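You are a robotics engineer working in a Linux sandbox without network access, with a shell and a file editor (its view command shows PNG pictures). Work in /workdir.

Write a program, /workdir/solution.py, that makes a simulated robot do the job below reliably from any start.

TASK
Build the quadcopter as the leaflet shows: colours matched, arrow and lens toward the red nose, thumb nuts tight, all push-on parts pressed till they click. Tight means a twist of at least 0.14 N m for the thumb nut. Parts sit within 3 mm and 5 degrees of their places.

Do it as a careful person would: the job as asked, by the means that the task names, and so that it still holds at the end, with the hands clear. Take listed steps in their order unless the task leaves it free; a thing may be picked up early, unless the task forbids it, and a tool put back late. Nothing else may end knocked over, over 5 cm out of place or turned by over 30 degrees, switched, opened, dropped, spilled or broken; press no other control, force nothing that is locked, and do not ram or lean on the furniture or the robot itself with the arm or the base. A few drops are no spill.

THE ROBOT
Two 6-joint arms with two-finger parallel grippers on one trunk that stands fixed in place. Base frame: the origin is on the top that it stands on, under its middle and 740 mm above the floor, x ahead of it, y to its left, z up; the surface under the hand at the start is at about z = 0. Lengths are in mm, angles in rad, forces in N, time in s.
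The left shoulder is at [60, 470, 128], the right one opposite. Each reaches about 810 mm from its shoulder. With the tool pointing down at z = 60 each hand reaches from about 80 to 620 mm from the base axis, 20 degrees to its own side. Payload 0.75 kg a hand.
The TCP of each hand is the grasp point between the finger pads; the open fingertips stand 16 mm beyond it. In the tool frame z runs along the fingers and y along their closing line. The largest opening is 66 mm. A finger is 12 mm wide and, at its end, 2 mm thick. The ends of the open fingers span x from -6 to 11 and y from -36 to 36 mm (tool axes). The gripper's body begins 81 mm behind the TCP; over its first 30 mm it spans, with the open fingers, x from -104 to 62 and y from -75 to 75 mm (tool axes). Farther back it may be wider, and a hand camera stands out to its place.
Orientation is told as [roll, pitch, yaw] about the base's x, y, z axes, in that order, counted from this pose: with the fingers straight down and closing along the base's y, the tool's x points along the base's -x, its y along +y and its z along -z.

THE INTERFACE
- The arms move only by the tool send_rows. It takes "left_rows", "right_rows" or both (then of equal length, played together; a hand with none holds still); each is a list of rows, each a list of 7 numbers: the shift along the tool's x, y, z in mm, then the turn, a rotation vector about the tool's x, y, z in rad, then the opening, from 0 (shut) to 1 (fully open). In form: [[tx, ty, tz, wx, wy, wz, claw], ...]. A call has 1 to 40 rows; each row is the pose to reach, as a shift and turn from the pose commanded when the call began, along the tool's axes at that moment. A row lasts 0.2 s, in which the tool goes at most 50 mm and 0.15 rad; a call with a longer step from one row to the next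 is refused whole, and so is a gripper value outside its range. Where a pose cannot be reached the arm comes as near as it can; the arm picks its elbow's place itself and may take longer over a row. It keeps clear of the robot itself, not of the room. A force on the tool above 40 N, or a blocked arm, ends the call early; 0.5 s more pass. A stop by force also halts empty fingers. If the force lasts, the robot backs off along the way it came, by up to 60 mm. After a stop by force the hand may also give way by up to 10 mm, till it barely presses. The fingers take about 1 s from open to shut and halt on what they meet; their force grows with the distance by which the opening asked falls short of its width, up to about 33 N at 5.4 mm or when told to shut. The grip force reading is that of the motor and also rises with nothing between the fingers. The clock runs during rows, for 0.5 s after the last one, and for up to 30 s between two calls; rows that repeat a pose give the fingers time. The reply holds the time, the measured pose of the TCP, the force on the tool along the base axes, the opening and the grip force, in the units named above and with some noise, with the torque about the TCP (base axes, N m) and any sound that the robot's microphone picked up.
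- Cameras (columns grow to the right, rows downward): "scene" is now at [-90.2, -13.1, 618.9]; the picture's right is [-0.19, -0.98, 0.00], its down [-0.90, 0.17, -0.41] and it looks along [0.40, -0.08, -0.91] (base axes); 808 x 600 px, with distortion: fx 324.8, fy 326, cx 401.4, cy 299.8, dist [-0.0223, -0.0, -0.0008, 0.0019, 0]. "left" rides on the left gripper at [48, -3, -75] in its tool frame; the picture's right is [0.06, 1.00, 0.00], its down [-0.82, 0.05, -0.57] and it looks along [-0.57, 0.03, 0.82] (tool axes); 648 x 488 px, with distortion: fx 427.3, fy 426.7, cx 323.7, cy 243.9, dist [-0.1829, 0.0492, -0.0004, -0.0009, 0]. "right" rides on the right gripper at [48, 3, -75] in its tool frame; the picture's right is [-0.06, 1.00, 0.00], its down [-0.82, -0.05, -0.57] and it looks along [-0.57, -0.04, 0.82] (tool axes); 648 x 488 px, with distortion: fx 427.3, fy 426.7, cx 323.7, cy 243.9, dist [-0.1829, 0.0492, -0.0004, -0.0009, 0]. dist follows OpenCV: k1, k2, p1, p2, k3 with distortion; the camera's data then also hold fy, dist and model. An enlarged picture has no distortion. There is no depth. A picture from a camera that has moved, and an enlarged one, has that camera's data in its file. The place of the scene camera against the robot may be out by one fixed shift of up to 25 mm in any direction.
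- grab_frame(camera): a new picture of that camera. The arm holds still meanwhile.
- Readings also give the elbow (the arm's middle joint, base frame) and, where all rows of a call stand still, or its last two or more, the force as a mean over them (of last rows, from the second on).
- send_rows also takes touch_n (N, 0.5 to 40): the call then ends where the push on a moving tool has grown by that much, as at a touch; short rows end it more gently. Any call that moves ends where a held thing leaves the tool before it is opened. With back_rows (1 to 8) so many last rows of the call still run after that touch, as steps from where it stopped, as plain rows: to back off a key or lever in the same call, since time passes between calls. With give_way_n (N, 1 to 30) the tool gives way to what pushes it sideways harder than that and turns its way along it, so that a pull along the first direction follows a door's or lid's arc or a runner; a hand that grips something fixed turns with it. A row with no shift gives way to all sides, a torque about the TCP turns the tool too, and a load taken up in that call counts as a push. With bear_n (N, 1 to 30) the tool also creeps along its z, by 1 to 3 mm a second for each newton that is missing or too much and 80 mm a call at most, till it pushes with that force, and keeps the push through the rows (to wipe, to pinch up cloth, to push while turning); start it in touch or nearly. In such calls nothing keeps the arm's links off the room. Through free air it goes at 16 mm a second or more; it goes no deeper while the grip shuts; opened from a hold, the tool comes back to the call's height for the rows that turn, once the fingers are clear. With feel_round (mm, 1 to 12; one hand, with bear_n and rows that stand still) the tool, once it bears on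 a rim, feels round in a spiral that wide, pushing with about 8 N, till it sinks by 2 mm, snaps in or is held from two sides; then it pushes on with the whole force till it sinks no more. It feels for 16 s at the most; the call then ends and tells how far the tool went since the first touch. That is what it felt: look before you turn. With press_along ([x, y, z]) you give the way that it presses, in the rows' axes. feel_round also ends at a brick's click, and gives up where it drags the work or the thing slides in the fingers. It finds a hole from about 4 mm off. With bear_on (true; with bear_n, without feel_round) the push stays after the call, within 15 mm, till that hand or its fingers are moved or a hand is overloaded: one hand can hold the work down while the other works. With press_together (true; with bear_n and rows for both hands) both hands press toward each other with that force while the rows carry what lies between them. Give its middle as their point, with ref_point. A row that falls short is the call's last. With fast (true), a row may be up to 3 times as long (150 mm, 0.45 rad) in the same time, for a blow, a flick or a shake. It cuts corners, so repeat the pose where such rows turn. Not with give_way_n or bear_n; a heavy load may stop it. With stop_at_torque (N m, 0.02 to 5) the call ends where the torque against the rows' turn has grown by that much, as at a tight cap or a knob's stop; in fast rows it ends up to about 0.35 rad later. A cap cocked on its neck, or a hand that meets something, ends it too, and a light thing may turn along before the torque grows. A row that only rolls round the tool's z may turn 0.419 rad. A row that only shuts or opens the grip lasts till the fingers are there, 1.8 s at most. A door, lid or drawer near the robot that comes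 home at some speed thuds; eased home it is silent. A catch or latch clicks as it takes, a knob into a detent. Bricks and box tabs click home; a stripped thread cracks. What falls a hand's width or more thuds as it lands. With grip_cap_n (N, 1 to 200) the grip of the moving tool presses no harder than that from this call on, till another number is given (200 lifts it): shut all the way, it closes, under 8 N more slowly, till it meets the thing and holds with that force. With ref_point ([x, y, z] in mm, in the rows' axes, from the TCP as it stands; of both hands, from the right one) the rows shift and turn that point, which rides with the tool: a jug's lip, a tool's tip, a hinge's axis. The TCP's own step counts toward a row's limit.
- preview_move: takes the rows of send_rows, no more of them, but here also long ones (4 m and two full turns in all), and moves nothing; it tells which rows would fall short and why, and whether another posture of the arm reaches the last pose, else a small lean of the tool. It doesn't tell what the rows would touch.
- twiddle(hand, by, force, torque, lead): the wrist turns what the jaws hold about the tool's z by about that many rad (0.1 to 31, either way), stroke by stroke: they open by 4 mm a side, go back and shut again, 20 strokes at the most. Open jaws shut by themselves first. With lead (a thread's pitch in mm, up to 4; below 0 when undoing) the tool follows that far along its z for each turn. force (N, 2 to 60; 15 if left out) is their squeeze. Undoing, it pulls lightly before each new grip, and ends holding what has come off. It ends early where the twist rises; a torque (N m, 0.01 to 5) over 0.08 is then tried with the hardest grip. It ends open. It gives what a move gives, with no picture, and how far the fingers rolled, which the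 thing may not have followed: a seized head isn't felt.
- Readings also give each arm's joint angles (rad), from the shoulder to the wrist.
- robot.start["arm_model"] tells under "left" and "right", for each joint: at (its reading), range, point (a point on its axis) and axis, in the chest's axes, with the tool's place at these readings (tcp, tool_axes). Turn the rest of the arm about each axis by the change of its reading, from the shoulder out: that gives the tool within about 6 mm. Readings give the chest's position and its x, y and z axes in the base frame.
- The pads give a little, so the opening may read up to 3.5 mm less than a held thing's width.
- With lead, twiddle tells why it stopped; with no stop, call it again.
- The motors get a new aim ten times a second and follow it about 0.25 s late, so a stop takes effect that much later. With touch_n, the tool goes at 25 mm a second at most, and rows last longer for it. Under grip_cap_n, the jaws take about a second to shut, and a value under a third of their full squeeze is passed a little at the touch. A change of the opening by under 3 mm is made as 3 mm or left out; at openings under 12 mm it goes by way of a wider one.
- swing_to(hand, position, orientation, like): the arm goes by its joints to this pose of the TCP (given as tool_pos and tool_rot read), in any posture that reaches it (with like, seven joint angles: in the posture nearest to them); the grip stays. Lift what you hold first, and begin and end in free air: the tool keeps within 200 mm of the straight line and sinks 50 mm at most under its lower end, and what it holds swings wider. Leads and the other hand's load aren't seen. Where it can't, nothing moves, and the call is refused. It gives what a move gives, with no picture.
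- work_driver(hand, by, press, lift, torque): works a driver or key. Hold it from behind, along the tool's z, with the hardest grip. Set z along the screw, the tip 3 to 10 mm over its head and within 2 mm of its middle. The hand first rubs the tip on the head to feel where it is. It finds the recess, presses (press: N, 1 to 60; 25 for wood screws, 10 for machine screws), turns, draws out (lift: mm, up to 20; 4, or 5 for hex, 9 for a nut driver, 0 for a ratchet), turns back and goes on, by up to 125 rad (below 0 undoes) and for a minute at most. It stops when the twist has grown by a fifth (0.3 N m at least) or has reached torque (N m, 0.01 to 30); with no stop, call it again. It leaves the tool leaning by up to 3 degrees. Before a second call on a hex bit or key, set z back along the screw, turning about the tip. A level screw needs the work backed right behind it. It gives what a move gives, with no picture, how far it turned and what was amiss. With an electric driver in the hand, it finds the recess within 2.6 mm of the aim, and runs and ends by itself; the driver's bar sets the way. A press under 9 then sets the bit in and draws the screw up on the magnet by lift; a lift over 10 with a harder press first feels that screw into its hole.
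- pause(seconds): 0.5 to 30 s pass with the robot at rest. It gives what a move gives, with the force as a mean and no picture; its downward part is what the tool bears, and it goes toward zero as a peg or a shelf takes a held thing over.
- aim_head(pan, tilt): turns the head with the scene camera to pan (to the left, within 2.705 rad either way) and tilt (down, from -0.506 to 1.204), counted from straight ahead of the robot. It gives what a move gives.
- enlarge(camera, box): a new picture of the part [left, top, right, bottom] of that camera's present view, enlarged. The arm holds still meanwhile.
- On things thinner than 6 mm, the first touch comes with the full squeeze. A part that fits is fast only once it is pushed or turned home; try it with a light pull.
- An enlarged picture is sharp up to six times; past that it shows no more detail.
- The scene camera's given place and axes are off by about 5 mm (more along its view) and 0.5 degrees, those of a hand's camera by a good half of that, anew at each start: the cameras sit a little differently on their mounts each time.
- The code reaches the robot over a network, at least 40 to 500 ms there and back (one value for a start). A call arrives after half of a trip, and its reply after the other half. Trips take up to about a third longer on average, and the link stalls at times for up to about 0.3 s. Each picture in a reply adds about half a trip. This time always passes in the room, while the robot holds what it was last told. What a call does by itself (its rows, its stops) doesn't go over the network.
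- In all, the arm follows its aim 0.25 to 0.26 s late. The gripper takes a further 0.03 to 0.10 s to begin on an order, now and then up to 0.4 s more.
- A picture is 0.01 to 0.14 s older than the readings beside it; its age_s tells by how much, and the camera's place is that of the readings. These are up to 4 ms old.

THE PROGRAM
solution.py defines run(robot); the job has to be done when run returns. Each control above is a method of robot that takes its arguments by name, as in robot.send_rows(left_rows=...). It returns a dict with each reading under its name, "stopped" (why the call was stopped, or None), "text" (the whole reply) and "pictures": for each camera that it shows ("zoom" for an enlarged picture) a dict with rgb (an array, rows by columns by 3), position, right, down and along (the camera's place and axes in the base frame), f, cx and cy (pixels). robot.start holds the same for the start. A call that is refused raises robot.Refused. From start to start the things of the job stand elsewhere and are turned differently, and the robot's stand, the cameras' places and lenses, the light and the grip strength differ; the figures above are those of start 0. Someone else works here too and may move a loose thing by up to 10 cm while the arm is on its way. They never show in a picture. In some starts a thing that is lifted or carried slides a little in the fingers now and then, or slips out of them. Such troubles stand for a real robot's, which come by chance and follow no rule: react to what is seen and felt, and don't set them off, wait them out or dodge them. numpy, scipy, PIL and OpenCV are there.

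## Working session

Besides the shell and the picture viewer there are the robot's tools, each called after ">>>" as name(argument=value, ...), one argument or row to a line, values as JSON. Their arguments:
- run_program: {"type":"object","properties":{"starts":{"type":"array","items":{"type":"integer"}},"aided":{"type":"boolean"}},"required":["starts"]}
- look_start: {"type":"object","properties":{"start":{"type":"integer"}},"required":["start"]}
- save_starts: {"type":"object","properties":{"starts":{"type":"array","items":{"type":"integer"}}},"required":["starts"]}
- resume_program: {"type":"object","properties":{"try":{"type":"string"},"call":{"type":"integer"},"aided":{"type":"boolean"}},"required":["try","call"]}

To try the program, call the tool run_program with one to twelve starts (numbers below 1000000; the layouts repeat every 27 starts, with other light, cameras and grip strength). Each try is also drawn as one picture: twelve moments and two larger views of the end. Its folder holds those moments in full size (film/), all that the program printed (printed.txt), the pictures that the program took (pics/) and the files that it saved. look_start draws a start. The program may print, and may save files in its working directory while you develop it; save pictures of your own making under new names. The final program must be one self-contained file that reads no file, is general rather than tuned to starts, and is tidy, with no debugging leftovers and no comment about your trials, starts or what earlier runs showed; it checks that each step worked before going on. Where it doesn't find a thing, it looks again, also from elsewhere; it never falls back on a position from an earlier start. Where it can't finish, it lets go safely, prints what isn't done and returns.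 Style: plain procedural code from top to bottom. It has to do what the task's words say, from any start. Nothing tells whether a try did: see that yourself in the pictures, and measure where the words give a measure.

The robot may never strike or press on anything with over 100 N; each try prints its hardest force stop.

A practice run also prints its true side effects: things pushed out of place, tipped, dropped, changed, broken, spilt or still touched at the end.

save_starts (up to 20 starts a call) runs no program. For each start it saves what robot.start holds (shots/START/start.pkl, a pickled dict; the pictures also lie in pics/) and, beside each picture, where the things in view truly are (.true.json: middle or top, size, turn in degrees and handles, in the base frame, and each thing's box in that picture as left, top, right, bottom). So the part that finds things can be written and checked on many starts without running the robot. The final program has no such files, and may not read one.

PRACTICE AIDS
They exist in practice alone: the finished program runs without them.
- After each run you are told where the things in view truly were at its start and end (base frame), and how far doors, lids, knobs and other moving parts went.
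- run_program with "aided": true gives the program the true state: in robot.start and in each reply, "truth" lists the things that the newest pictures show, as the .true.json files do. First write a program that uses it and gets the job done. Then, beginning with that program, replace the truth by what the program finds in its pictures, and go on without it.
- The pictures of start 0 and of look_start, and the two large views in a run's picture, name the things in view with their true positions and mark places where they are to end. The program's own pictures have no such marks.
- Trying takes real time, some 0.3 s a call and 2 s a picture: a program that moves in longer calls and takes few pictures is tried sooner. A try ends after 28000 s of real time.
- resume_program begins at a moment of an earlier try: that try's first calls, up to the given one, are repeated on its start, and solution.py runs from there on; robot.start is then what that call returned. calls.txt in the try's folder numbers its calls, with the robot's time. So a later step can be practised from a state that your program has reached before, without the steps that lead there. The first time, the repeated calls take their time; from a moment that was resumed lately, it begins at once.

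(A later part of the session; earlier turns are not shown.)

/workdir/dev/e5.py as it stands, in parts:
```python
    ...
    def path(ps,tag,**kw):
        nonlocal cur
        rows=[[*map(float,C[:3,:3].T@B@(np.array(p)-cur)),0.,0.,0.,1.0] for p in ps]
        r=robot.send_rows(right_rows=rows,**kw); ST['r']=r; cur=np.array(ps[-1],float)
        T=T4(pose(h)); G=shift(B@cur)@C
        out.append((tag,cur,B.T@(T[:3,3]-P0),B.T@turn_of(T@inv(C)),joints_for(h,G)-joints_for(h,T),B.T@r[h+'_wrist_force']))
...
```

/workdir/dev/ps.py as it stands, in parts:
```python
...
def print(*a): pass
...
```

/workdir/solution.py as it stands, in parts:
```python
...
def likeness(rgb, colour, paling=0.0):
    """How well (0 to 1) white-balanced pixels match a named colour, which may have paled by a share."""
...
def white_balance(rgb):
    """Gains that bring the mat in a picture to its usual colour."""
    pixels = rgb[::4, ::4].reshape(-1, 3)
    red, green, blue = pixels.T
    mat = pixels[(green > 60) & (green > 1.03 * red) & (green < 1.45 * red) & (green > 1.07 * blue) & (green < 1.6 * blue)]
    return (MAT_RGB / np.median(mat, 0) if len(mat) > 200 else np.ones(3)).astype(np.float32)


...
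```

```bash
cd /workdir/runs/082_start150/pics; python - <<'E'
import glob,cv2,numpy as np,re
fs=sorted(glob.glob('*.png'),key=lambda f:int(f.split('_')[0]))
print(len(fs), fs[:5], fs[-5:])
sel=[f for f in fs if 1400<=int(f.split('_')[0])<=1535 and 'zoom' not in f]
print(sel)
ims=[]
for f in sel[:24]:
    im=cv2.resize(cv2.imread(f),(324,244)); cv2.putText(im,f,(3,15),0,0.5,(255,255,255),1); ims.append(im)
while len(ims)%6: ims.append(np.zeros_like(ims[0]))
cv2.imwrite('/tmp/m.png',np.vstack([np.hstack(ims[i:i+6]) for i in range(0,len(ims),6)]))
E
cd /workdir; sed -n '/^def shunt_plans/,/^# ------/p' solution.py
```

```text
369 ['000_scene.png', '000_left.png', '000_right.png', '007_left.png', '009_left.png'] ['1764_left.png', '1767_left.png', '1768_zoom.png', '1788_left.png', '1789_zoom.png']
['1402_right.png', '1406_right.png', '1414_right.png', '1417_right.png', '1426_right.png', '1429_right.png', '1433_right.png', '1444_right.png', '1447_right.png', '1457_right.png', '1460_right.png', '1464_right.png', '1474_right.png', '1477_right.png', '1486_right.png', '1489_right.png', '1493_right.png', '1502_right.png', '1505_right.png', '1514_right.png', '1521_left.png', '1525_left.png', '1535_left.png']
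def shunt_plans(w, part):
    """The ways to set the drone down clear of a part that lies too close to it to be taken."""
    body, maps = w["body"], height_maps(w, w["body"])
    goals = [shift(x, y) @ body["pose"] @ turn(0, 0, yaw)
             for x, y in product(range(-100, 101, 20), repeat=2) for yaw in (0, 0.3, -0.3)]
    goals = [goal for goal in goals
             if not on_site(goal, part, ROOM) and not any(on_site(goal, other) for other in lying(w, body))]
    return carryings(maps, body, takings(maps, body, body["pose"], True), sorted(goals, key=site_cost)[:3])


def room_making(w, part):
    """A neighbour that may keep the fingers from a part, and the ways to lay it farther off.

    Where there is none, the neighbours are to be looked for afresh.
    """
    neighbours = [other for other in lying(w, part, w["body"]) if apart(part, other) < 45]
    blocks = [bool(takings(height_maps(w, part, other), part, part["pose"], True)) for other in neighbours]
    for k in sorted(range(len(neighbours)), key=lambda k: apart(part, neighbours[k]) - 50 * blocks[k])[:3]:
        other = neighbours[k]
        plans = [plan for plan in relay_plans(w, height_maps(w, other), other, goals_of(w, other))
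                 if norm(apply(plan[3], other["middle"]) - middle_of(part)) > part["radius"] + other["radius"] + 45]
        if plans:
            return other, plans
    plans = shunt_plans(w, part) if part is not w["body"] and apart(part, w["body"]) < 45 else []
    if plans:
        return w["body"], plans
    for other in neighbours + [part] * (part is not w["body"]):
        lose(other, middle_of(other))
    raise Setback(f"no way is found to move the {name_of(part)}")


def carry(w, part, plans):
    """Lays a part elsewhere on the table by the best of the plans; with none, it makes room around the part."""
    if not plans:
        part, plans = room_making(w, part)
    _, hand, hold, goal = plans[0]
    pick(w, hand, part, hold)
    set_down(w, hand, part, goal)


# ---------------------------------------------------------------- fitting parts to the drone
```

View /tmp/m.png

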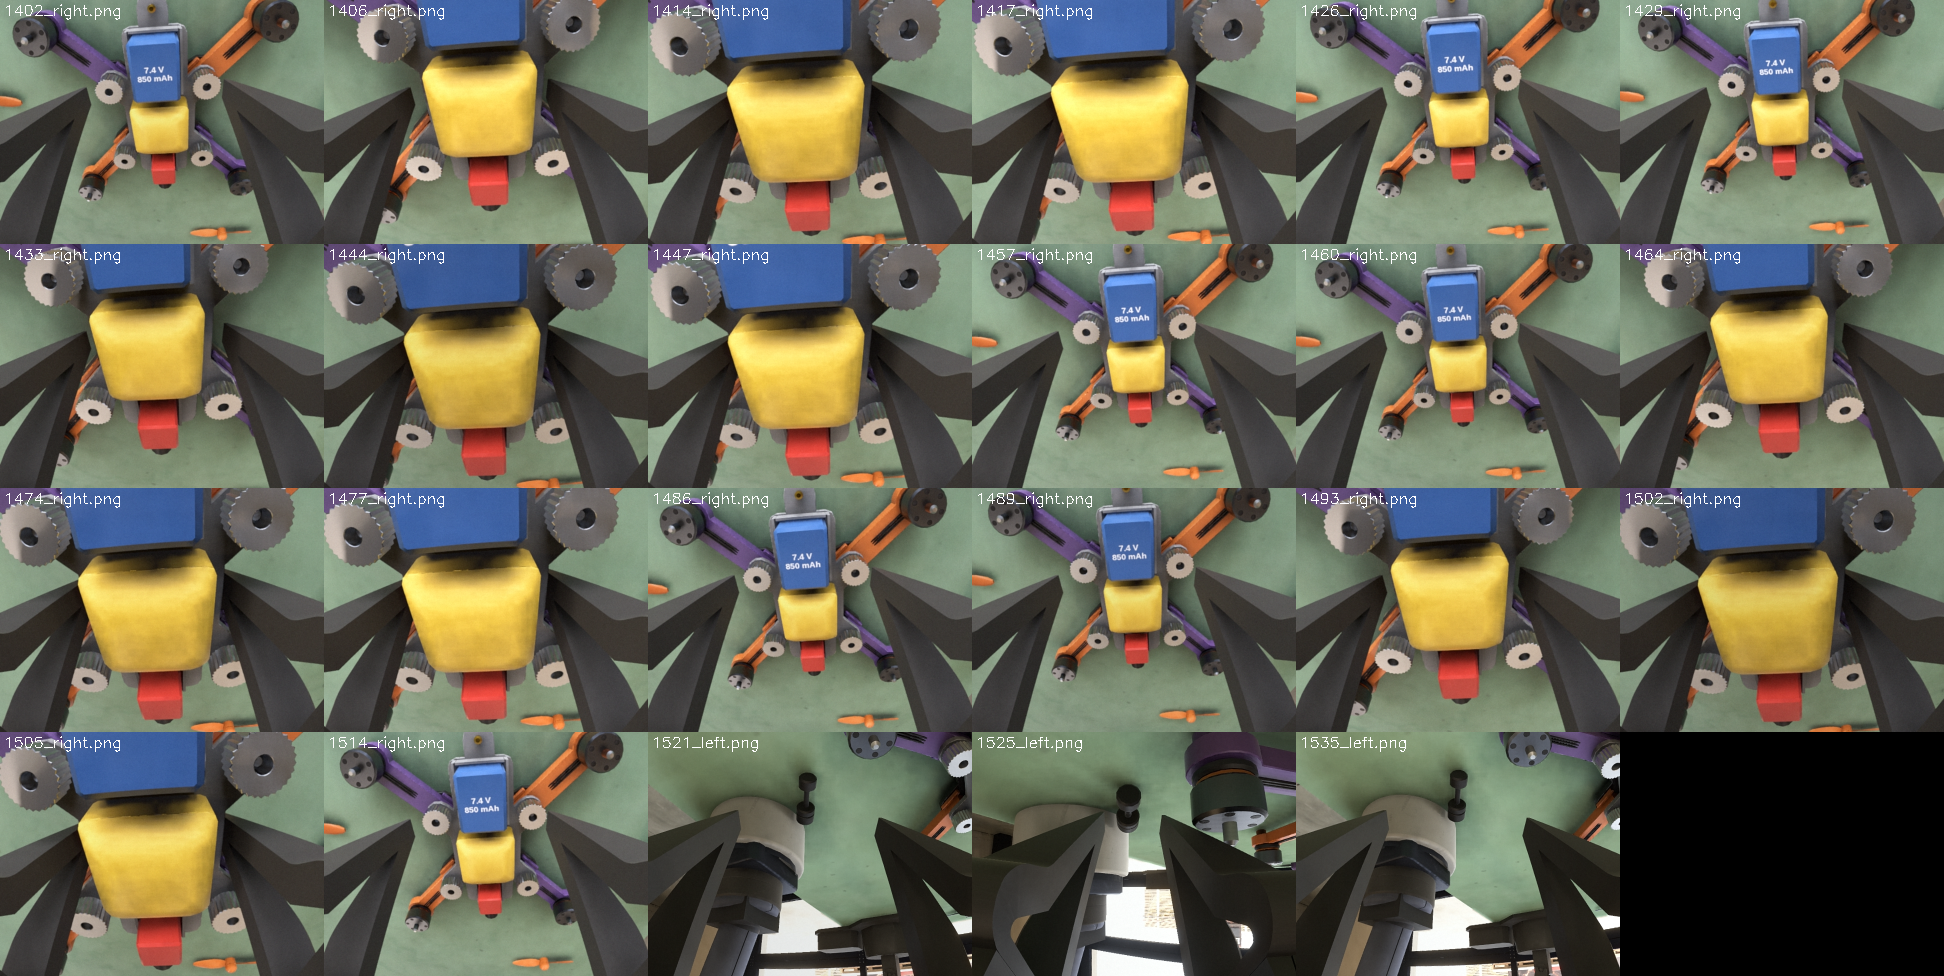

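```bash
cd /workdir/runs/082_start150/pics; cat > /workdir/dev/pp.py <<'E'
import glob,cv2,numpy as np,sys,os
run,a,b=sys.argv[1],int(sys.argv[2]),int(sys.argv[3])
W=int(sys.argv[4]) if len(sys.argv)>4 else 324
os.chdir(f'/workdir/runs/{run}/pics')
fs=sorted(glob.glob('*.png'),key=lambda f:int(f.split('_')[0]))
sel=[f for f in fs if a<=int(f.split('_')[0])<=b and 'zoom' not in f]
print(sel)
n=1944//W
ims=[]
for f in sel[:24]:
    im=cv2.resize(cv2.imread(f),(W,W*244//324)); cv2.putText(im,f,(3,15),0,0.5,(255,255,255),1); ims.append(im)
while len(ims)%n: ims.append(np.zeros_like(ims[0]))
cv2.imwrite('/tmp/m.png',np.vstack([np.hstack(ims[i:i+n]) for i in range(0,len(ims),n)]))
E
python /workdir/dev/pp.py 082_start150 1515 1620 486; cat 1525_left.json; sed -n '/^def height_maps/,/^def is_upright/p' /workdir/solution.py;  sed -n '/^def holds/,/^def lose/p' /workdir/solution.py
```

```text
['1521_left.png', '1525_left.png', '1535_left.png', '1539_left.png', '1550_left.png', '1554_left.png', '1562_left.png', '1566_left.png', '1570_left.png', '1579_left.png', '1584_left.png', '1587_left.png', '1604_left.png', '1609_right.png', '1614_right.png']
{"position": [125.0, 135.9, 57.3], "right": [0.8908, -0.4544, -0.0003], "down": [-0.0903, -0.1776, 0.9799], "along": [-0.4453, -0.8729, -0.1992], "f": 427.3, "cx": 323.7, "cy": 243.9, "fy": 426.7, "dist": [-0.1829, 0.0492, -0.0004, -0.0009, 0], "model": "radial", "age_s": 0.02}def height_maps(w, *but):
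    """The heights of all that stands on the table, widened by a small, a middling and a large margin."""
    heights = np.zeros(MAP_SIZE, np.float32)
    shapes = [apply(part["pose"], s["points"]) for part in lying(w, *but) for s in part["solids"]]
    shapes += [drum(56, 0, 30, *POLE), drum(34, 0, 900, *POLE)]
    shapes += [drum(r, 0, z, *SHOULDER[hand][:2]) for hand in HANDS for r, z in ((104, 25), (70, 200))]
    for points in sorted(shapes, key=lambda points: points[:, 2].max()):
        cv2.fillConvexPoly(heights, cv2.convexHull(cells(points)), float(points[:, 2].max()))
    covered = 1 - cv2.morphologyEx(w["free"], cv2.MORPH_OPEN, np.ones((3, 3)))
    covered = cv2.morphologyEx(covered, cv2.MORPH_OPEN, np.ones((25, 9)))
    covered[:, 36::-1] = np.cumprod(covered[:, 36::-1], 1)
    covered *= covered[:, [36]]
    col, row = cells(LEAFLET_GRID).transpose(2, 0, 1)
    leaflet = np.zeros_like(heights)
    leaflet[row, col] = np.minimum(np.cumsum(covered, 1) * 6 / LEAFLET_LEAN, LEAFLET_HEIGHT) * covered
    heights = np.maximum(heights, cv2.dilate(leaflet, np.ones((11, 11))))
    return np.array([cv2.dilate(heights, cv2.getStructuringElement(cv2.MORPH_ELLIPSE, (n, n))) for n in (3, 7, 15)])


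@cache
def finger_points(opening):
    """Points on the fingers, in the tool's frame."""
    grid = np.mgrid[0:1:4j, 0:1:2j, 0:1:12j].reshape(3, -1).T
    low, high = np.array([(-1, 0, 16), (9.5, 2, 16)]), np.array([(-28, 0, -60), (24, 50, -60)])
    across = np.c_[grid[:, :2], np.zeros(len(grid))]
    tip, root = (ends[0] + across * (ends[1] - ends[0]) for ends in (low, high))
    finger = tip + (root - tip) * grid[:, 2:] ** 1.5 + (0, opening / 2, 0)
    return np.vstack([finger, finger * (1, -1, 1)])


@cache
def hand_points(opening):
    """Points on the fingers, and on the rail, camera block and wrist as they sweep on the approach, in the tool's frame."""
    boxes = [np.mgrid[x0:x1:6j, -y:y:7j, z0:z1:3j].reshape(3, -1).T
             for x0, x1, y, z0, z1 in ((-34, 34, 78, -62, -185), (-104, -34, 26, -70, -195), (34, 62, 24, -70, -175),
                                       (-35, 35, 35, -160, -305))]
    return np.vstack([finger_points(opening), *boxes])


def strain(hand, tool):
    """What a pose costs the arm: nothing in the middle of its range, infinitely much beyond it."""
    wrist, joints = wrist_of(hand, tool), joints_for(hand, tool)
    room, reach = np.minimum(joints - JOINT_LOW, JOINT_HIGH - joints), norm(wrist[:2])
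    to_pole = POLE - SHOULDER[hand][:2]
    past_pole = norm(to_pole - wrist[:2] * np.clip(to_pole @ wrist[:2] / reach ** 2, 0, 1))
    if norm(wrist) > 594 or room.min() < 0.12 or joints[4] < 0.3 or abs(joints[3]) > 2 or reach < 178 or past_pole < 90:
        return np.inf
    off_base = (norm(apply(tool, FLANKS)[:, :2] - SHOULDER[hand][:2], axis=1) - OFF_BASE).min()
    excess = np.array([(norm(wrist) - 520) / 50, (norm(wrist) - 555) / 14, (230 - reach) / 30, (130 - past_pole) / 20,
                       (10 - off_base) / 5])
    return (np.maximum(excess, 0) ** 2).sum() + max(0.4 - room.min(), 0) * 4


def crowding(maps, points):
    """What it costs that the points come near other things."""
    col, row = cells(points).T
    touching, close, near = (maps[:, row, col] > points[:, 2]).any(1)
    return np.inf if touching or points[:, 2].min() < 0.4 else 3 * close + 0.7 * near


def is_upright(pose):
def holds(part, pose, loose):
    """The ways to take a part: (cost, the tool's pose in the part's frame); loose ones do for carrying only."""
    if not is_upright(pose):
        return turning_holds(part, pose, loose)
    x, z, width, yaws = GRIPS[part["kind"]]
    cants, found = (0, 0.14, -0.14, 0.28, -0.28) if loose else (0,), []
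    leans = (0, 0.17, -0.17, 0.35, -0.35, 0.55, -0.55)[:7 if loose else 1 if part["kind"] == "nut" else 5]
    for yaw, lean, cant in product(yaws, leans, cants):
        rise = 5 * abs(lean) + (width / 2 + 8) * abs(cant)
        height = max(z, 1.5 + rise) if loose else z + rise
        cost = 12 * lean ** 2 + 2 * abs(lean) + 25 * abs(cant) + (part["kind"] == "propeller") * abs(np.sin(yaw))
        if height + (width / 2) * abs(cant) < min(top_of(part), 9 if part["kind"] in ("arm", "deck", "body") else 99) - 1:
            found.append((cost, shift(x, 0, height) @ turn(0, 0, yaw) @ turn(cant, lean, 0) @ FINGERS_DOWN @ shift(-TIP)))
    for yaw, lean in product(ROUND, leans[:5]) if loose and part["kind"] == "arm" else []:
        hold = shift(MOTOR_REACH, 0, 17) @ turn(0, 0, yaw) @ turn(0, lean, 0) @ FINGERS_DOWN @ shift(-TIP)
        found.append((8 + 6 * abs(lean), hold))
    return found


def clear_opening(part, hold):
    return min(pinch_of(part, hold)[2] + 13, FULL_OPENING)


def pose_cost(maps, hand, tool, points, care=1.0):
    cost = care * strain(hand, tool)
    return cost + crowding(maps, apply(tool, points)) if cost < np.inf else cost


def takings(maps, part, pose, loose):
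    """The feasible ways to take a part at this pose: (cost, hand, hold), the cheapest first."""
    ways = []
    for cost, hold in holds(part, pose, loose):
        points = hand_points(clear_opening(part, hold))
        for hand in HANDS:
            tried = sum(np.exp(-2 * norm(gap(hold, failed)[3:])) for other, failed in part["failed"] if other == hand)
            ways.append((cost + 2 * tried ** 2.5 + pose_cost(maps, hand, pose @ hold, points), hand, hold))
    return sorted((way for way in ways if way[0] < np.inf), key=lambda way: way[0])


def carryings(maps, part, ways, goals, care=1.0):
    """Each of these takings with each goal that it can bring the part to: (cost, hand, hold, goal)."""
    plans = [(cost + pose_cost(maps, hand, goal @ hold, hand_points(pinch_of(part, hold)[2] + 5), care), hand, hold, goal)
             for cost, hand, hold in ways for goal in goals]
    return sorted((plan for plan in plans if plan[0] < np.inf), key=lambda plan: plan[0])


def direct_plans(maps, part, pose, goals):
    """The ways to bring a part from this pose straight to one of its seats."""
    return carryings(maps, part, takings(maps, part, pose, False)[:16], goals, SEAT_CARE) if is_upright(pose) else []


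def least_cost(maps, part, goals, hands=HANDS):
    """What it costs at best to put the part on its seat, if it could be held in any way."""
    ways = [(cost, hand, hold) for cost, hold in holds(part, np.eye(4), False) for hand in hands]
    plans = carryings(maps, part, ways, goals[:4], SEAT_CARE)
    return plans[0][0] if plans else np.inf


def seats(kind, corner):
    """The poses in the body's frame that a part of this kind may end in."""
    if kind in TRAYS:
        seat = shift(TRAYS[kind], 0, DECK_TOP)
    elif kind == "deck":
        seat = shift(0, 0, DECK_TOP - 4)
    else:
        x, z = dict(arm=(0, 8), nut=(0, DECK_TOP), propeller=(MOTOR_REACH, 36.2))[kind]
        seat = CORNERS[corner] @ shift(STUD_CIRCLE + x, 0, z)
    yaws = dict(nut=ROUND, antenna=ROUND, propeller=ROUND, canopy=ROUND[::3], battery=(0, PI)).get(kind, (0,))
    return [seat @ turn(0, 0, yaw) for yaw in yaws]


def stretch(hand, places):
    """A rough cost of working at these places."""
    reach = norm(np.asarray(places)[..., :2] - SHOULDER[hand][:2], axis=-1)
    return (np.maximum(reach - 470, 0) / 60) ** 2 + (np.maximum(250 - reach, 0) / 40) ** 2


def footprint(site, points):
    """How far the points on the table lie outside the finished drone at this site."""
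    x, y = np.abs(apply(inv(site), points)[..., :2]).T
    along = np.clip((x + y) / 2, 0, 78)
    return np.minimum(np.hypot(x - along, y - along) - 14, np.hypot(np.maximum(x - 72, 0), y) - 26)


def corners_of(part):
    return apply(part["pose"], np.vstack([s["points"][::3] for s in part["solids"]]))


def apart(part, other):
    return norm(corners_of(part)[:, None, :2] - corners_of(other)[None, :, :2], axis=2).min()


def clearance(site, kind, points, extra):
    """The room between the points and the drone at this site, which may swing round a little as its nuts come tight."""
    margin = 20 + extra * (1 + (kind == "propeller"))
    return np.minimum(footprint(site, points), footprint(site @ turn(0, 0, -0.018 * extra), points)) - margin


def on_site(site, part, extra=0.0):
    return clearance(site, part["kind"], corners_of(part), extra).min() < 0


def site_cost(site):
    """How awkward the drone is to work on there."""
    motors = np.array([apply(site @ corner, (STUD_CIRCLE + MOTOR_REACH, 0, 0)) for corner in CORNERS])
    studs = np.array([apply(site @ corner, (STUD_CIRCLE, 0, 0)) for corner in CORNERS])
    places = np.vstack([motors, studs, apply(site, [(x, 0, 0) for x in set(TRAYS.values())])])
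    near_pole = np.maximum(np.repeat([135, 170, 135], 4) - norm(places[:, :2] - POLE, axis=1), 0) / 15
    either = np.minimum(*(stretch(hand, places) for hand in HANDS))
    return (near_pole ** 2).sum() + either.sum() + 0.25 * sum(stretch(hand, places).sum() for hand in HANDS)


def choose_site(w):
    """The place to build the drone: in reach of both hands and with little to clear away."""
    sites = [w["body"]["pose"]] + [shift(x, y) @ turn(0, 0, yaw) for x in range(190, 261, 14) for y in range(-45, 46, 15)
                                   for yaw in np.arange(24) * PI / 12]
    costs = np.array([site_cost(site) for site in sites]) - 1.5 * (np.arange(len(sites)) == 0)
    return sites[min(np.argsort(costs)[:200],
                     key=lambda k: costs[k] + 1.2 * sum(on_site(sites[k], part, ROOM) for part in lying(w, w["body"])))]


def free_spots(w, maps, part, start, hands, onward):
    """A few roomy spots on the table for one of the hands to lay the part on; onward: each hand's cost at the seat."""
    spots = np.mgrid[110:470:20, -400:401:20, 0:1].reshape(3, -1).T.astype(float)
    col, row = cells(spots).T
    room = cv2.distanceTransform((maps[0] == 0).astype(np.uint8), cv2.DIST_L2, 3)[row, col] * CELL
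    site = w["body"]["pose"] if w["body"].get("built") else w["site"]
    unsure = [norm(spots - other["last"] * (1, 1, 0), axis=1) - other["radius"] for other in w["parts"]
              if other["pose"] is None and other["place"] != "drone"]
    room = np.min([room, clearance(site, part["kind"], spots, ROOM) + 10, *unsure], 0) - min(part["radius"], 60)
    cost = (np.min([stretch(hand, spots) for hand in hands], 0) + np.maximum(35 - room, 0) ** 2 / 200
            + np.min([2 * stretch(hand, spots) + min(onward[hand], 99) for hand in HANDS], 0)
            + norm(spots - start, axis=1) / 600 + np.where(room < 10, np.inf, 0))
    chosen = []
    while len(chosen) < 5 and cost.min() < np.inf:
        chosen.append(spots[cost.argmin()])
        cost[norm(spots - chosen[-1], axis=1) < 50] = np.inf
    return chosen


def layings(part, spot):
    """The part on the spot, turned various ways: resting as it did, or else more upright."""
    rests = [rest for rest in part["rests"] if rest[2, 2] > part["rest"][2, 2] + 0.15] + [part["rest"]]
    return [shift(spot) @ turn(0, 0, yaw) @ rest for rest in rests for yaw in np.arange(8) * PI / 4]


def onward_cost(maps, part, pose, goals):
    """What it will cost to bring a part on from this pose to its seat; for a tipped one, turning it up comes first."""
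    plans = direct_plans(maps, part, pose, goals) if is_upright(pose) else takings(maps, part, pose, False)
    cost = min(plans[0][0], 40) if plans else 40
    return cost if is_upright(part["pose"]) else cost / 4 + 15 * (not is_upright(pose)) + 15 * (pose[2, 2] < -0.5)


def relay_plans(w, maps, part, goals):
    """The ways to lay a part down elsewhere, with what the rest of its way would cost added."""
    ways, plans = takings(maps, part, part["pose"], True), []
    ways = ways[:8] + [way for way in ways[8:] if abs(way[2][2, 2]) < 0.97][:12]
    onward = {hand: least_cost(maps, part, goals, [hand]) for hand in HANDS}
    for spot in free_spots(w, maps, part, part["pose"][:3, 3], {hand for _, hand, _ in ways}, onward) if ways else []:
        for pose in layings(part, spot):
            for cost, *plan in carryings(maps, part, ways, [pose])[:1]:
                plans.append((cost + onward_cost(maps, part, pose, goals), *plan))
    return sorted(plans, key=lambda plan: plan[0])


# ---------------------------------------------------------------- looking for parts

# waist's turn toward the middle, distance from the shoulder, lean outward
LOOKOUTS = [(-0.26, 420, 0.61), (0.44, 420, 0.61), (1.08, 430, 0.61), (1.36, 270, 0.61), (0.61, 260, 0.52), (-0.17, 260, 0.52)]


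def expect_tipping(w, part):
    """From now on this part and its like are also looked for as they may lie after a fall."""
    downs = LAID_OUT.get(part["kind"], [-UP]) + TIPPED.get(part["kind"], [])
    for twin in w["parts"]:
        if alike(twin, part):
            twin["rests"] = [resting(twin["solids"], down) for down in downs]


def lose(part, where):
```

View /tmp/m.png

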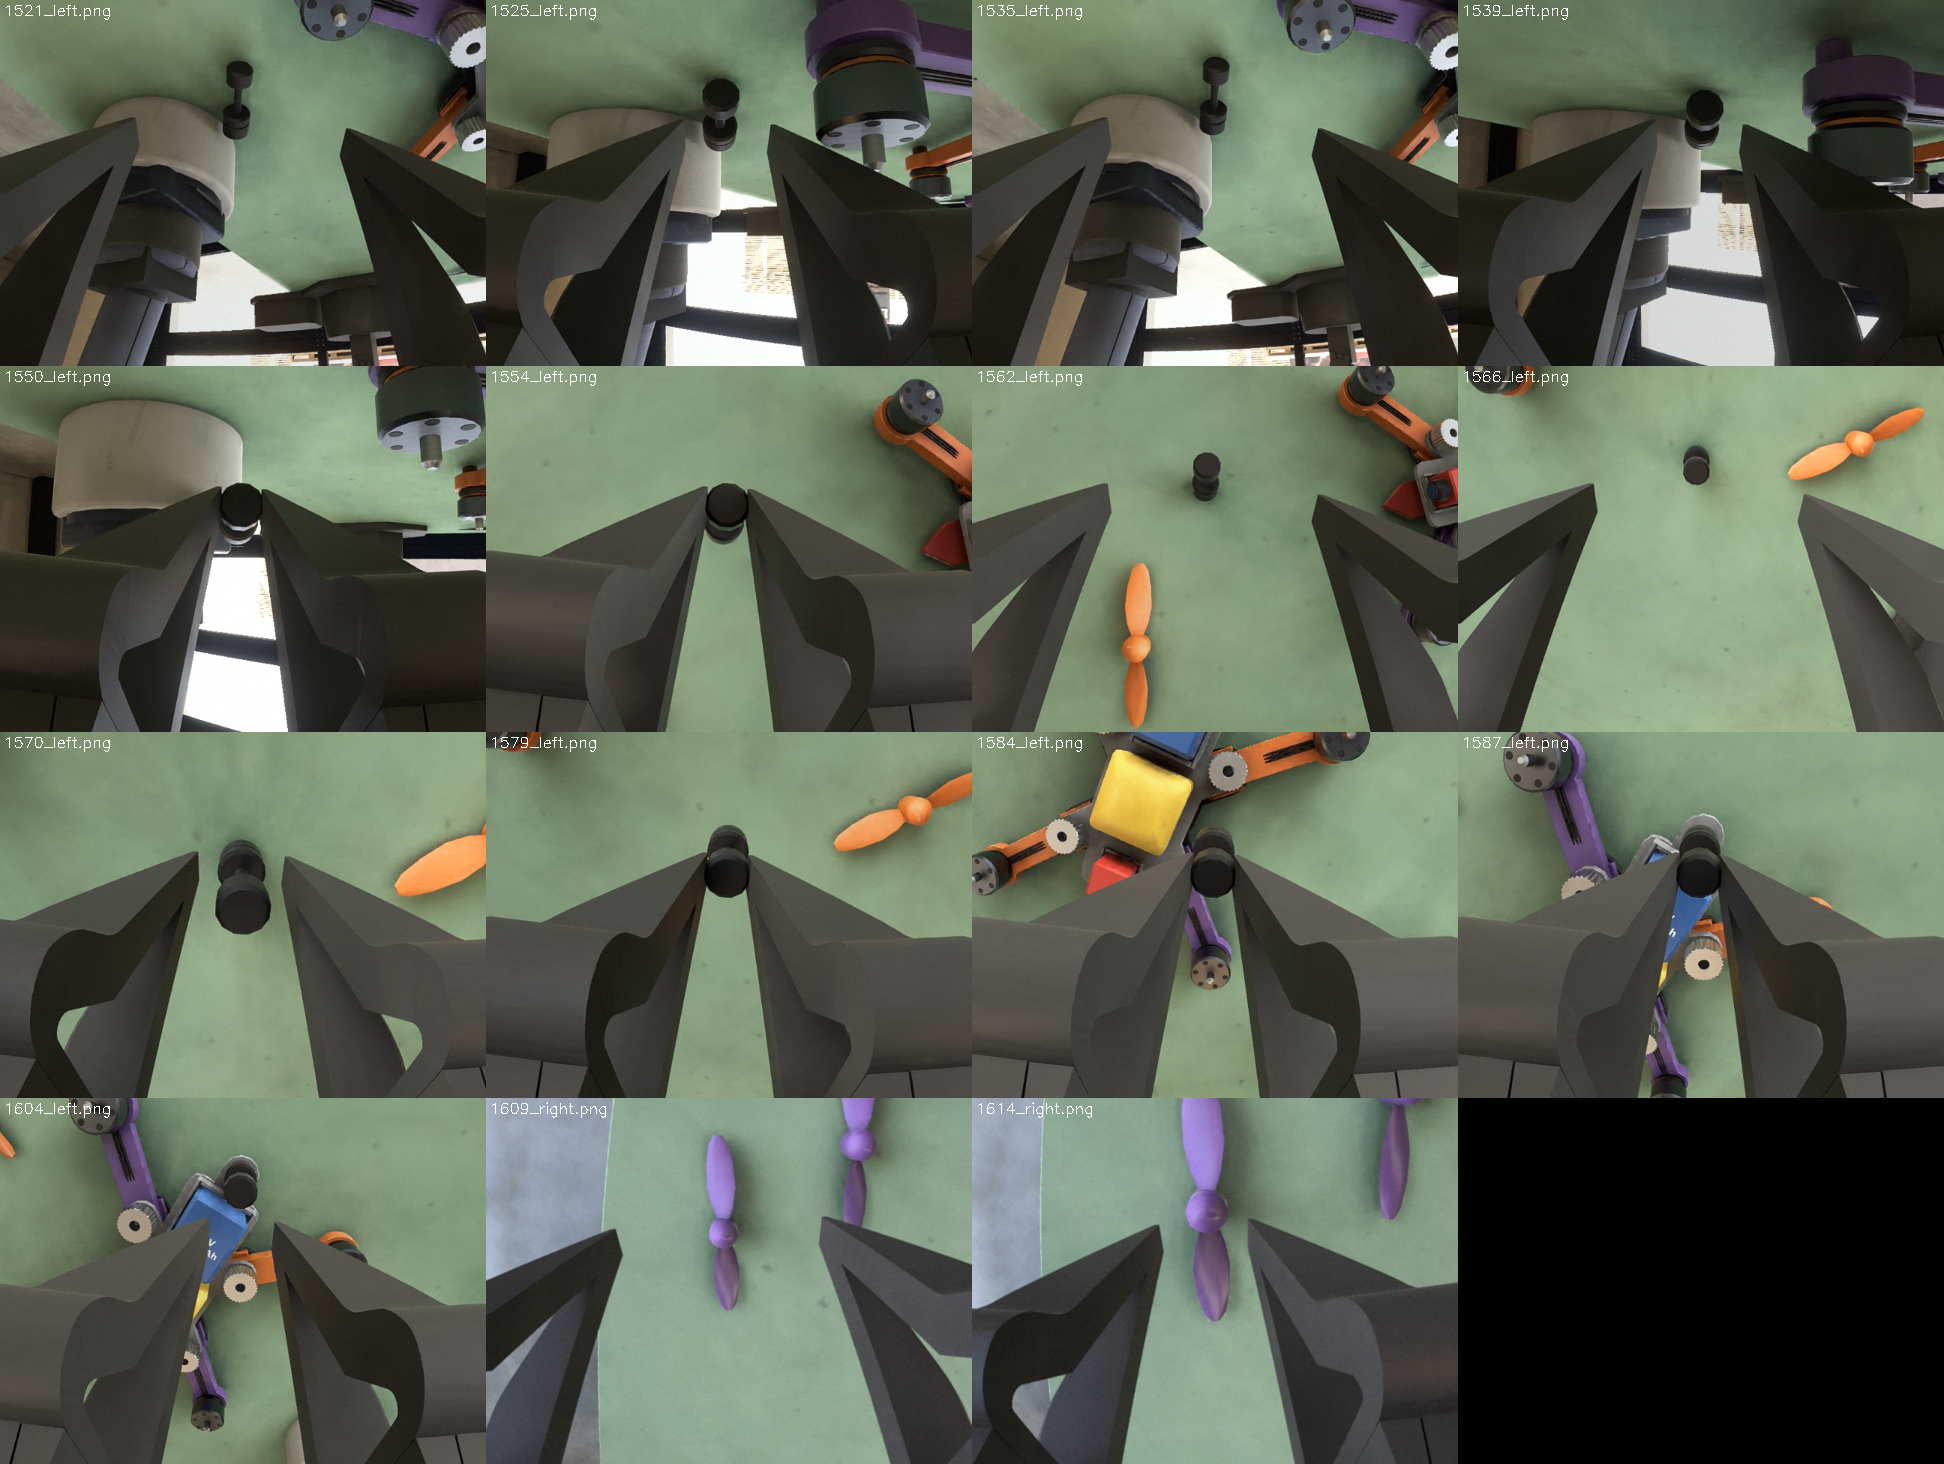

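```bash
cd /workdir/dev; cat > endv.py <<'E'
import glob,cv2,numpy as np,sys,os
sys.path.insert(0,'/workdir'); sys.dont_write_bytecode=True
import solution as S
pre=sys.argv[1]
A,B=[],[]
for run in sorted(glob.glob(f'/workdir/runs/{pre}_start*')):
    fs=sorted(glob.glob(run+'/pics/*.png'),key=lambda f:int(os.path.basename(f).split('_')[0]))
    fs=[f for f in fs if 'zoom' not in f and 'scene' not in f]
    best=None
    for f in fs[::-1]:
        im=cv2.imread(f); rgb=im[::2,::2,::-1].astype(np.float32); rgb=rgb*S.white_balance(rgb)
        g=(S.likeness(rgb,'green')>0.6).sum(); y=(S.likeness(rgb,'yellow')>0.6).sum()
        if g>900 and y<900: best=im; break
    best=cv2.resize(best,(486,366)); cv2.putText(best,run[-3:]+' '+os.path.basename(f),(3,18),0,0.6,(255,255,255),2); A.append(best)
    last=cv2.imread(sorted(glob.glob(run+'/film/*.png'))[-1])
    rgb=last[...,::-1].astype(np.float32); rgb=rgb*S.white_balance(rgb)
    m=(S.likeness(rgb,'yellow')>0.6).astype(np.uint8); m[:int(.33*len(m))]=0
    n,l,st,c=cv2.connectedComponentsWithStats(m); k=1+np.argmax(st[1:,4]); x,y=c[k].astype(int)
    crop=cv2.resize(last[y-75:y+75,x-100:x+100],(486,366),interpolation=cv2.INTER_CUBIC); cv2.putText(crop,run[-3:],(3,18),0,0.6,(255,255,255),2); B.append(crop)
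for L,name in ((A,'/tmp/a.png'),(B,'/tmp/b.png')):
    while len(L)%4: L.append(np.zeros_like(L[0]))
    cv2.imwrite(name,np.vstack([np.hstack(L[i:i+4]) for i in range(0,len(L),4)]))
E
python endv.py 082
```

```text
Traceback (most recent call last):
  File "/workdir/dev/endv.py", line 19, in <module>
    crop=cv2.resize(last[y-75:y+75,x-100:x+100],(486,366),interpolation=cv2.INTER_CUBIC); cv2.putText(crop,run[-3:],(3,18),0,0.6,(255,255,255),2); B.append(crop)
cv2.error: OpenCV(4.12.0) /io/opencv/modules/imgproc/src/resize.cpp:4208: error: (-215:Assertion failed) !ssize.empty() in function 'resize'
```

View /tmp/a.png

```text
The path /tmp/a.png does not exist. Please provide a valid path.
```

View /tmp/b.png

```text
The path /tmp/b.png does not exist. Please provide a valid path.
```

```bash
cd /workdir/dev; python - <<'E'
import re
t=open('endv.py').read()
t=t.replace("m[:int(.33*len(m))]=0","m[:int(.36*len(m))]=0; m[:,:int(.3*m.shape[1])]=0; m[:,int(.7*m.shape[1]):]=0; m[int(.75*len(m)):]=0; print(last.shape)")
t=t.replace("last[y-75:y+75,x-100:x+100]","last[max(y-75,0):y+75,max(x-100,0):x+100]")
open('endv.py','w').write(t)
E
python endv.py 082 | sort | uniq -c
```

```text
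     12 (400, 640, 3)
```

View /tmp/a.png

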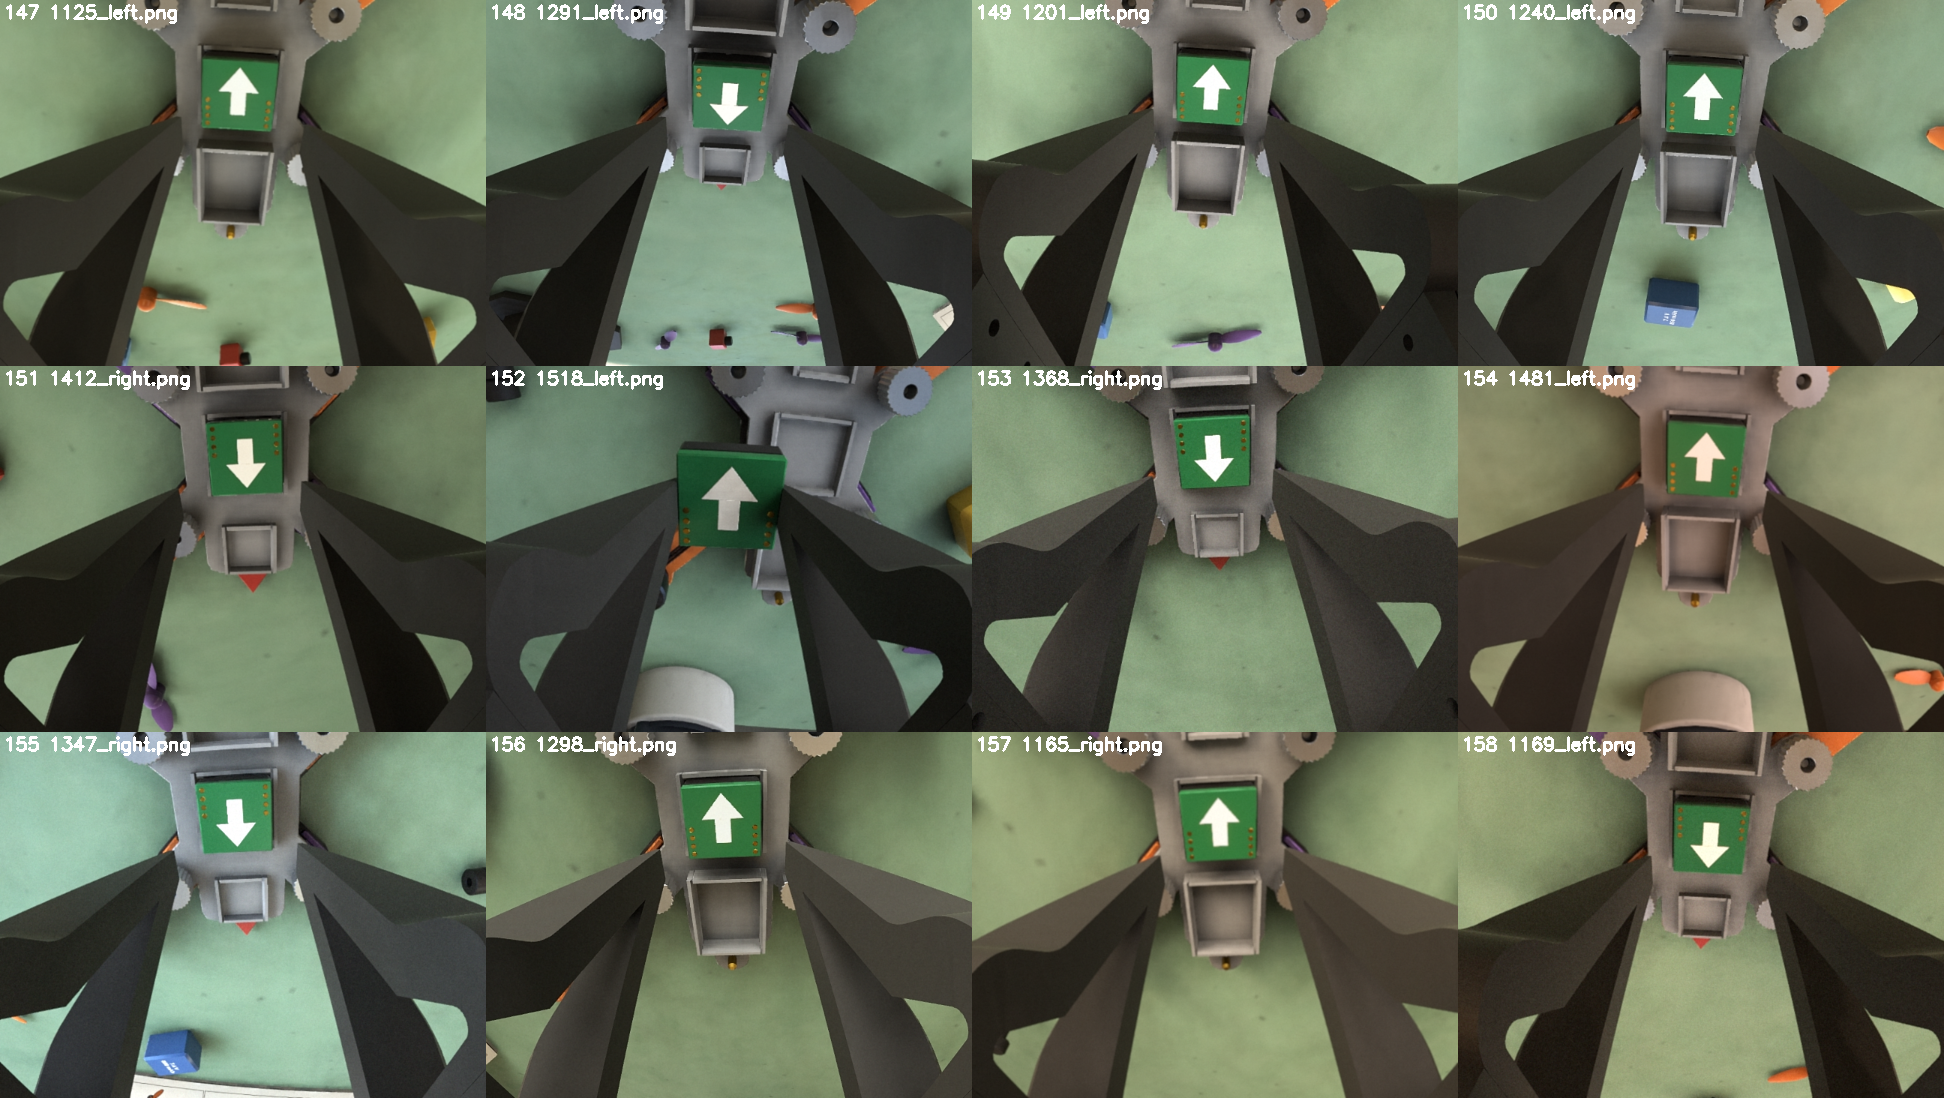

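View /tmp/b.png

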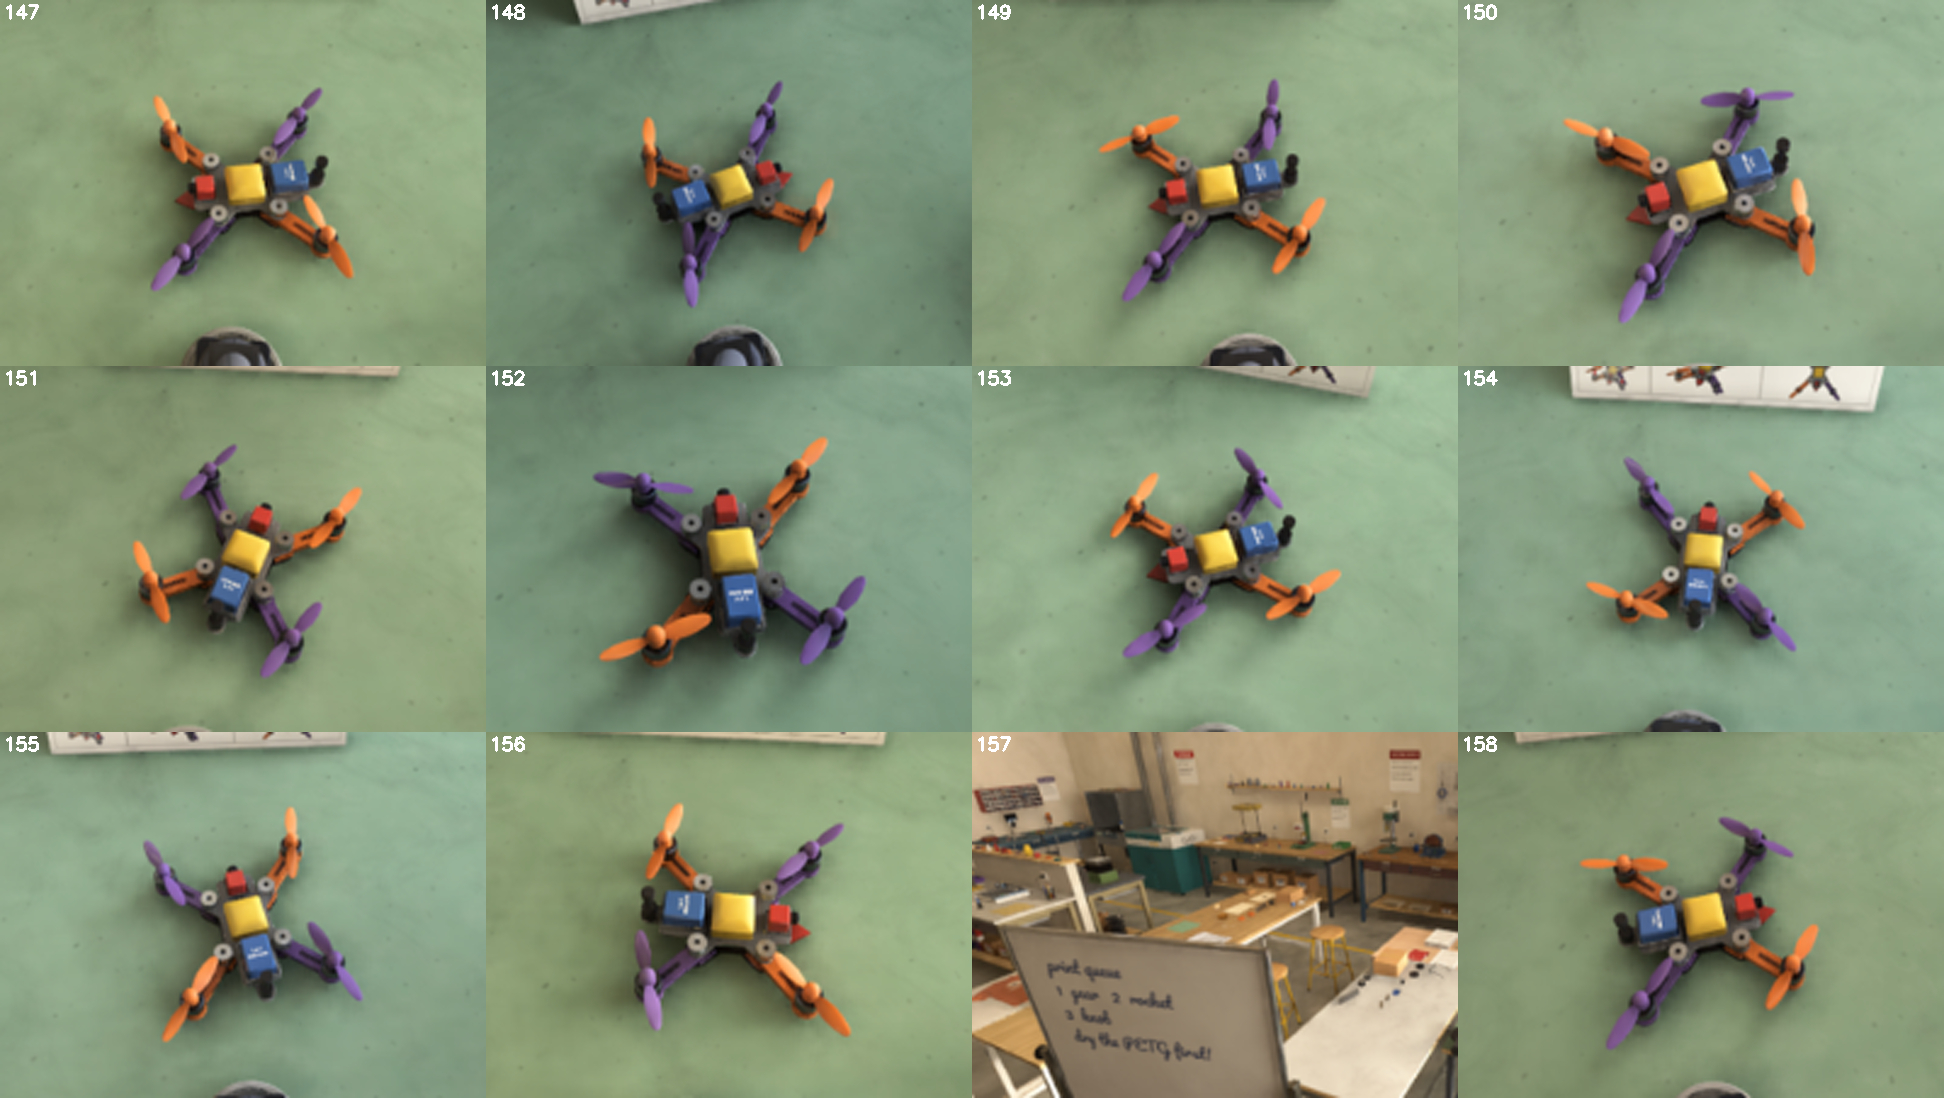

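```bash
cd /workdir/dev; python pp.py 082_start157 1400 1600 486
```

```text
['1420_right.png', '1424_right.png', '1428_right.png', '1437_right.png', '1441_right.png', '1444_right.png', '1469_right.png', '1473_right.png', '1477_right.png', '1488_right.png', '1492_right.png', '1495_right.png', '1517_right.png', '1521_right.png', '1525_right.png', '1534_right.png', '1537_right.png', '1540_right.png', '1562_right.png']
```

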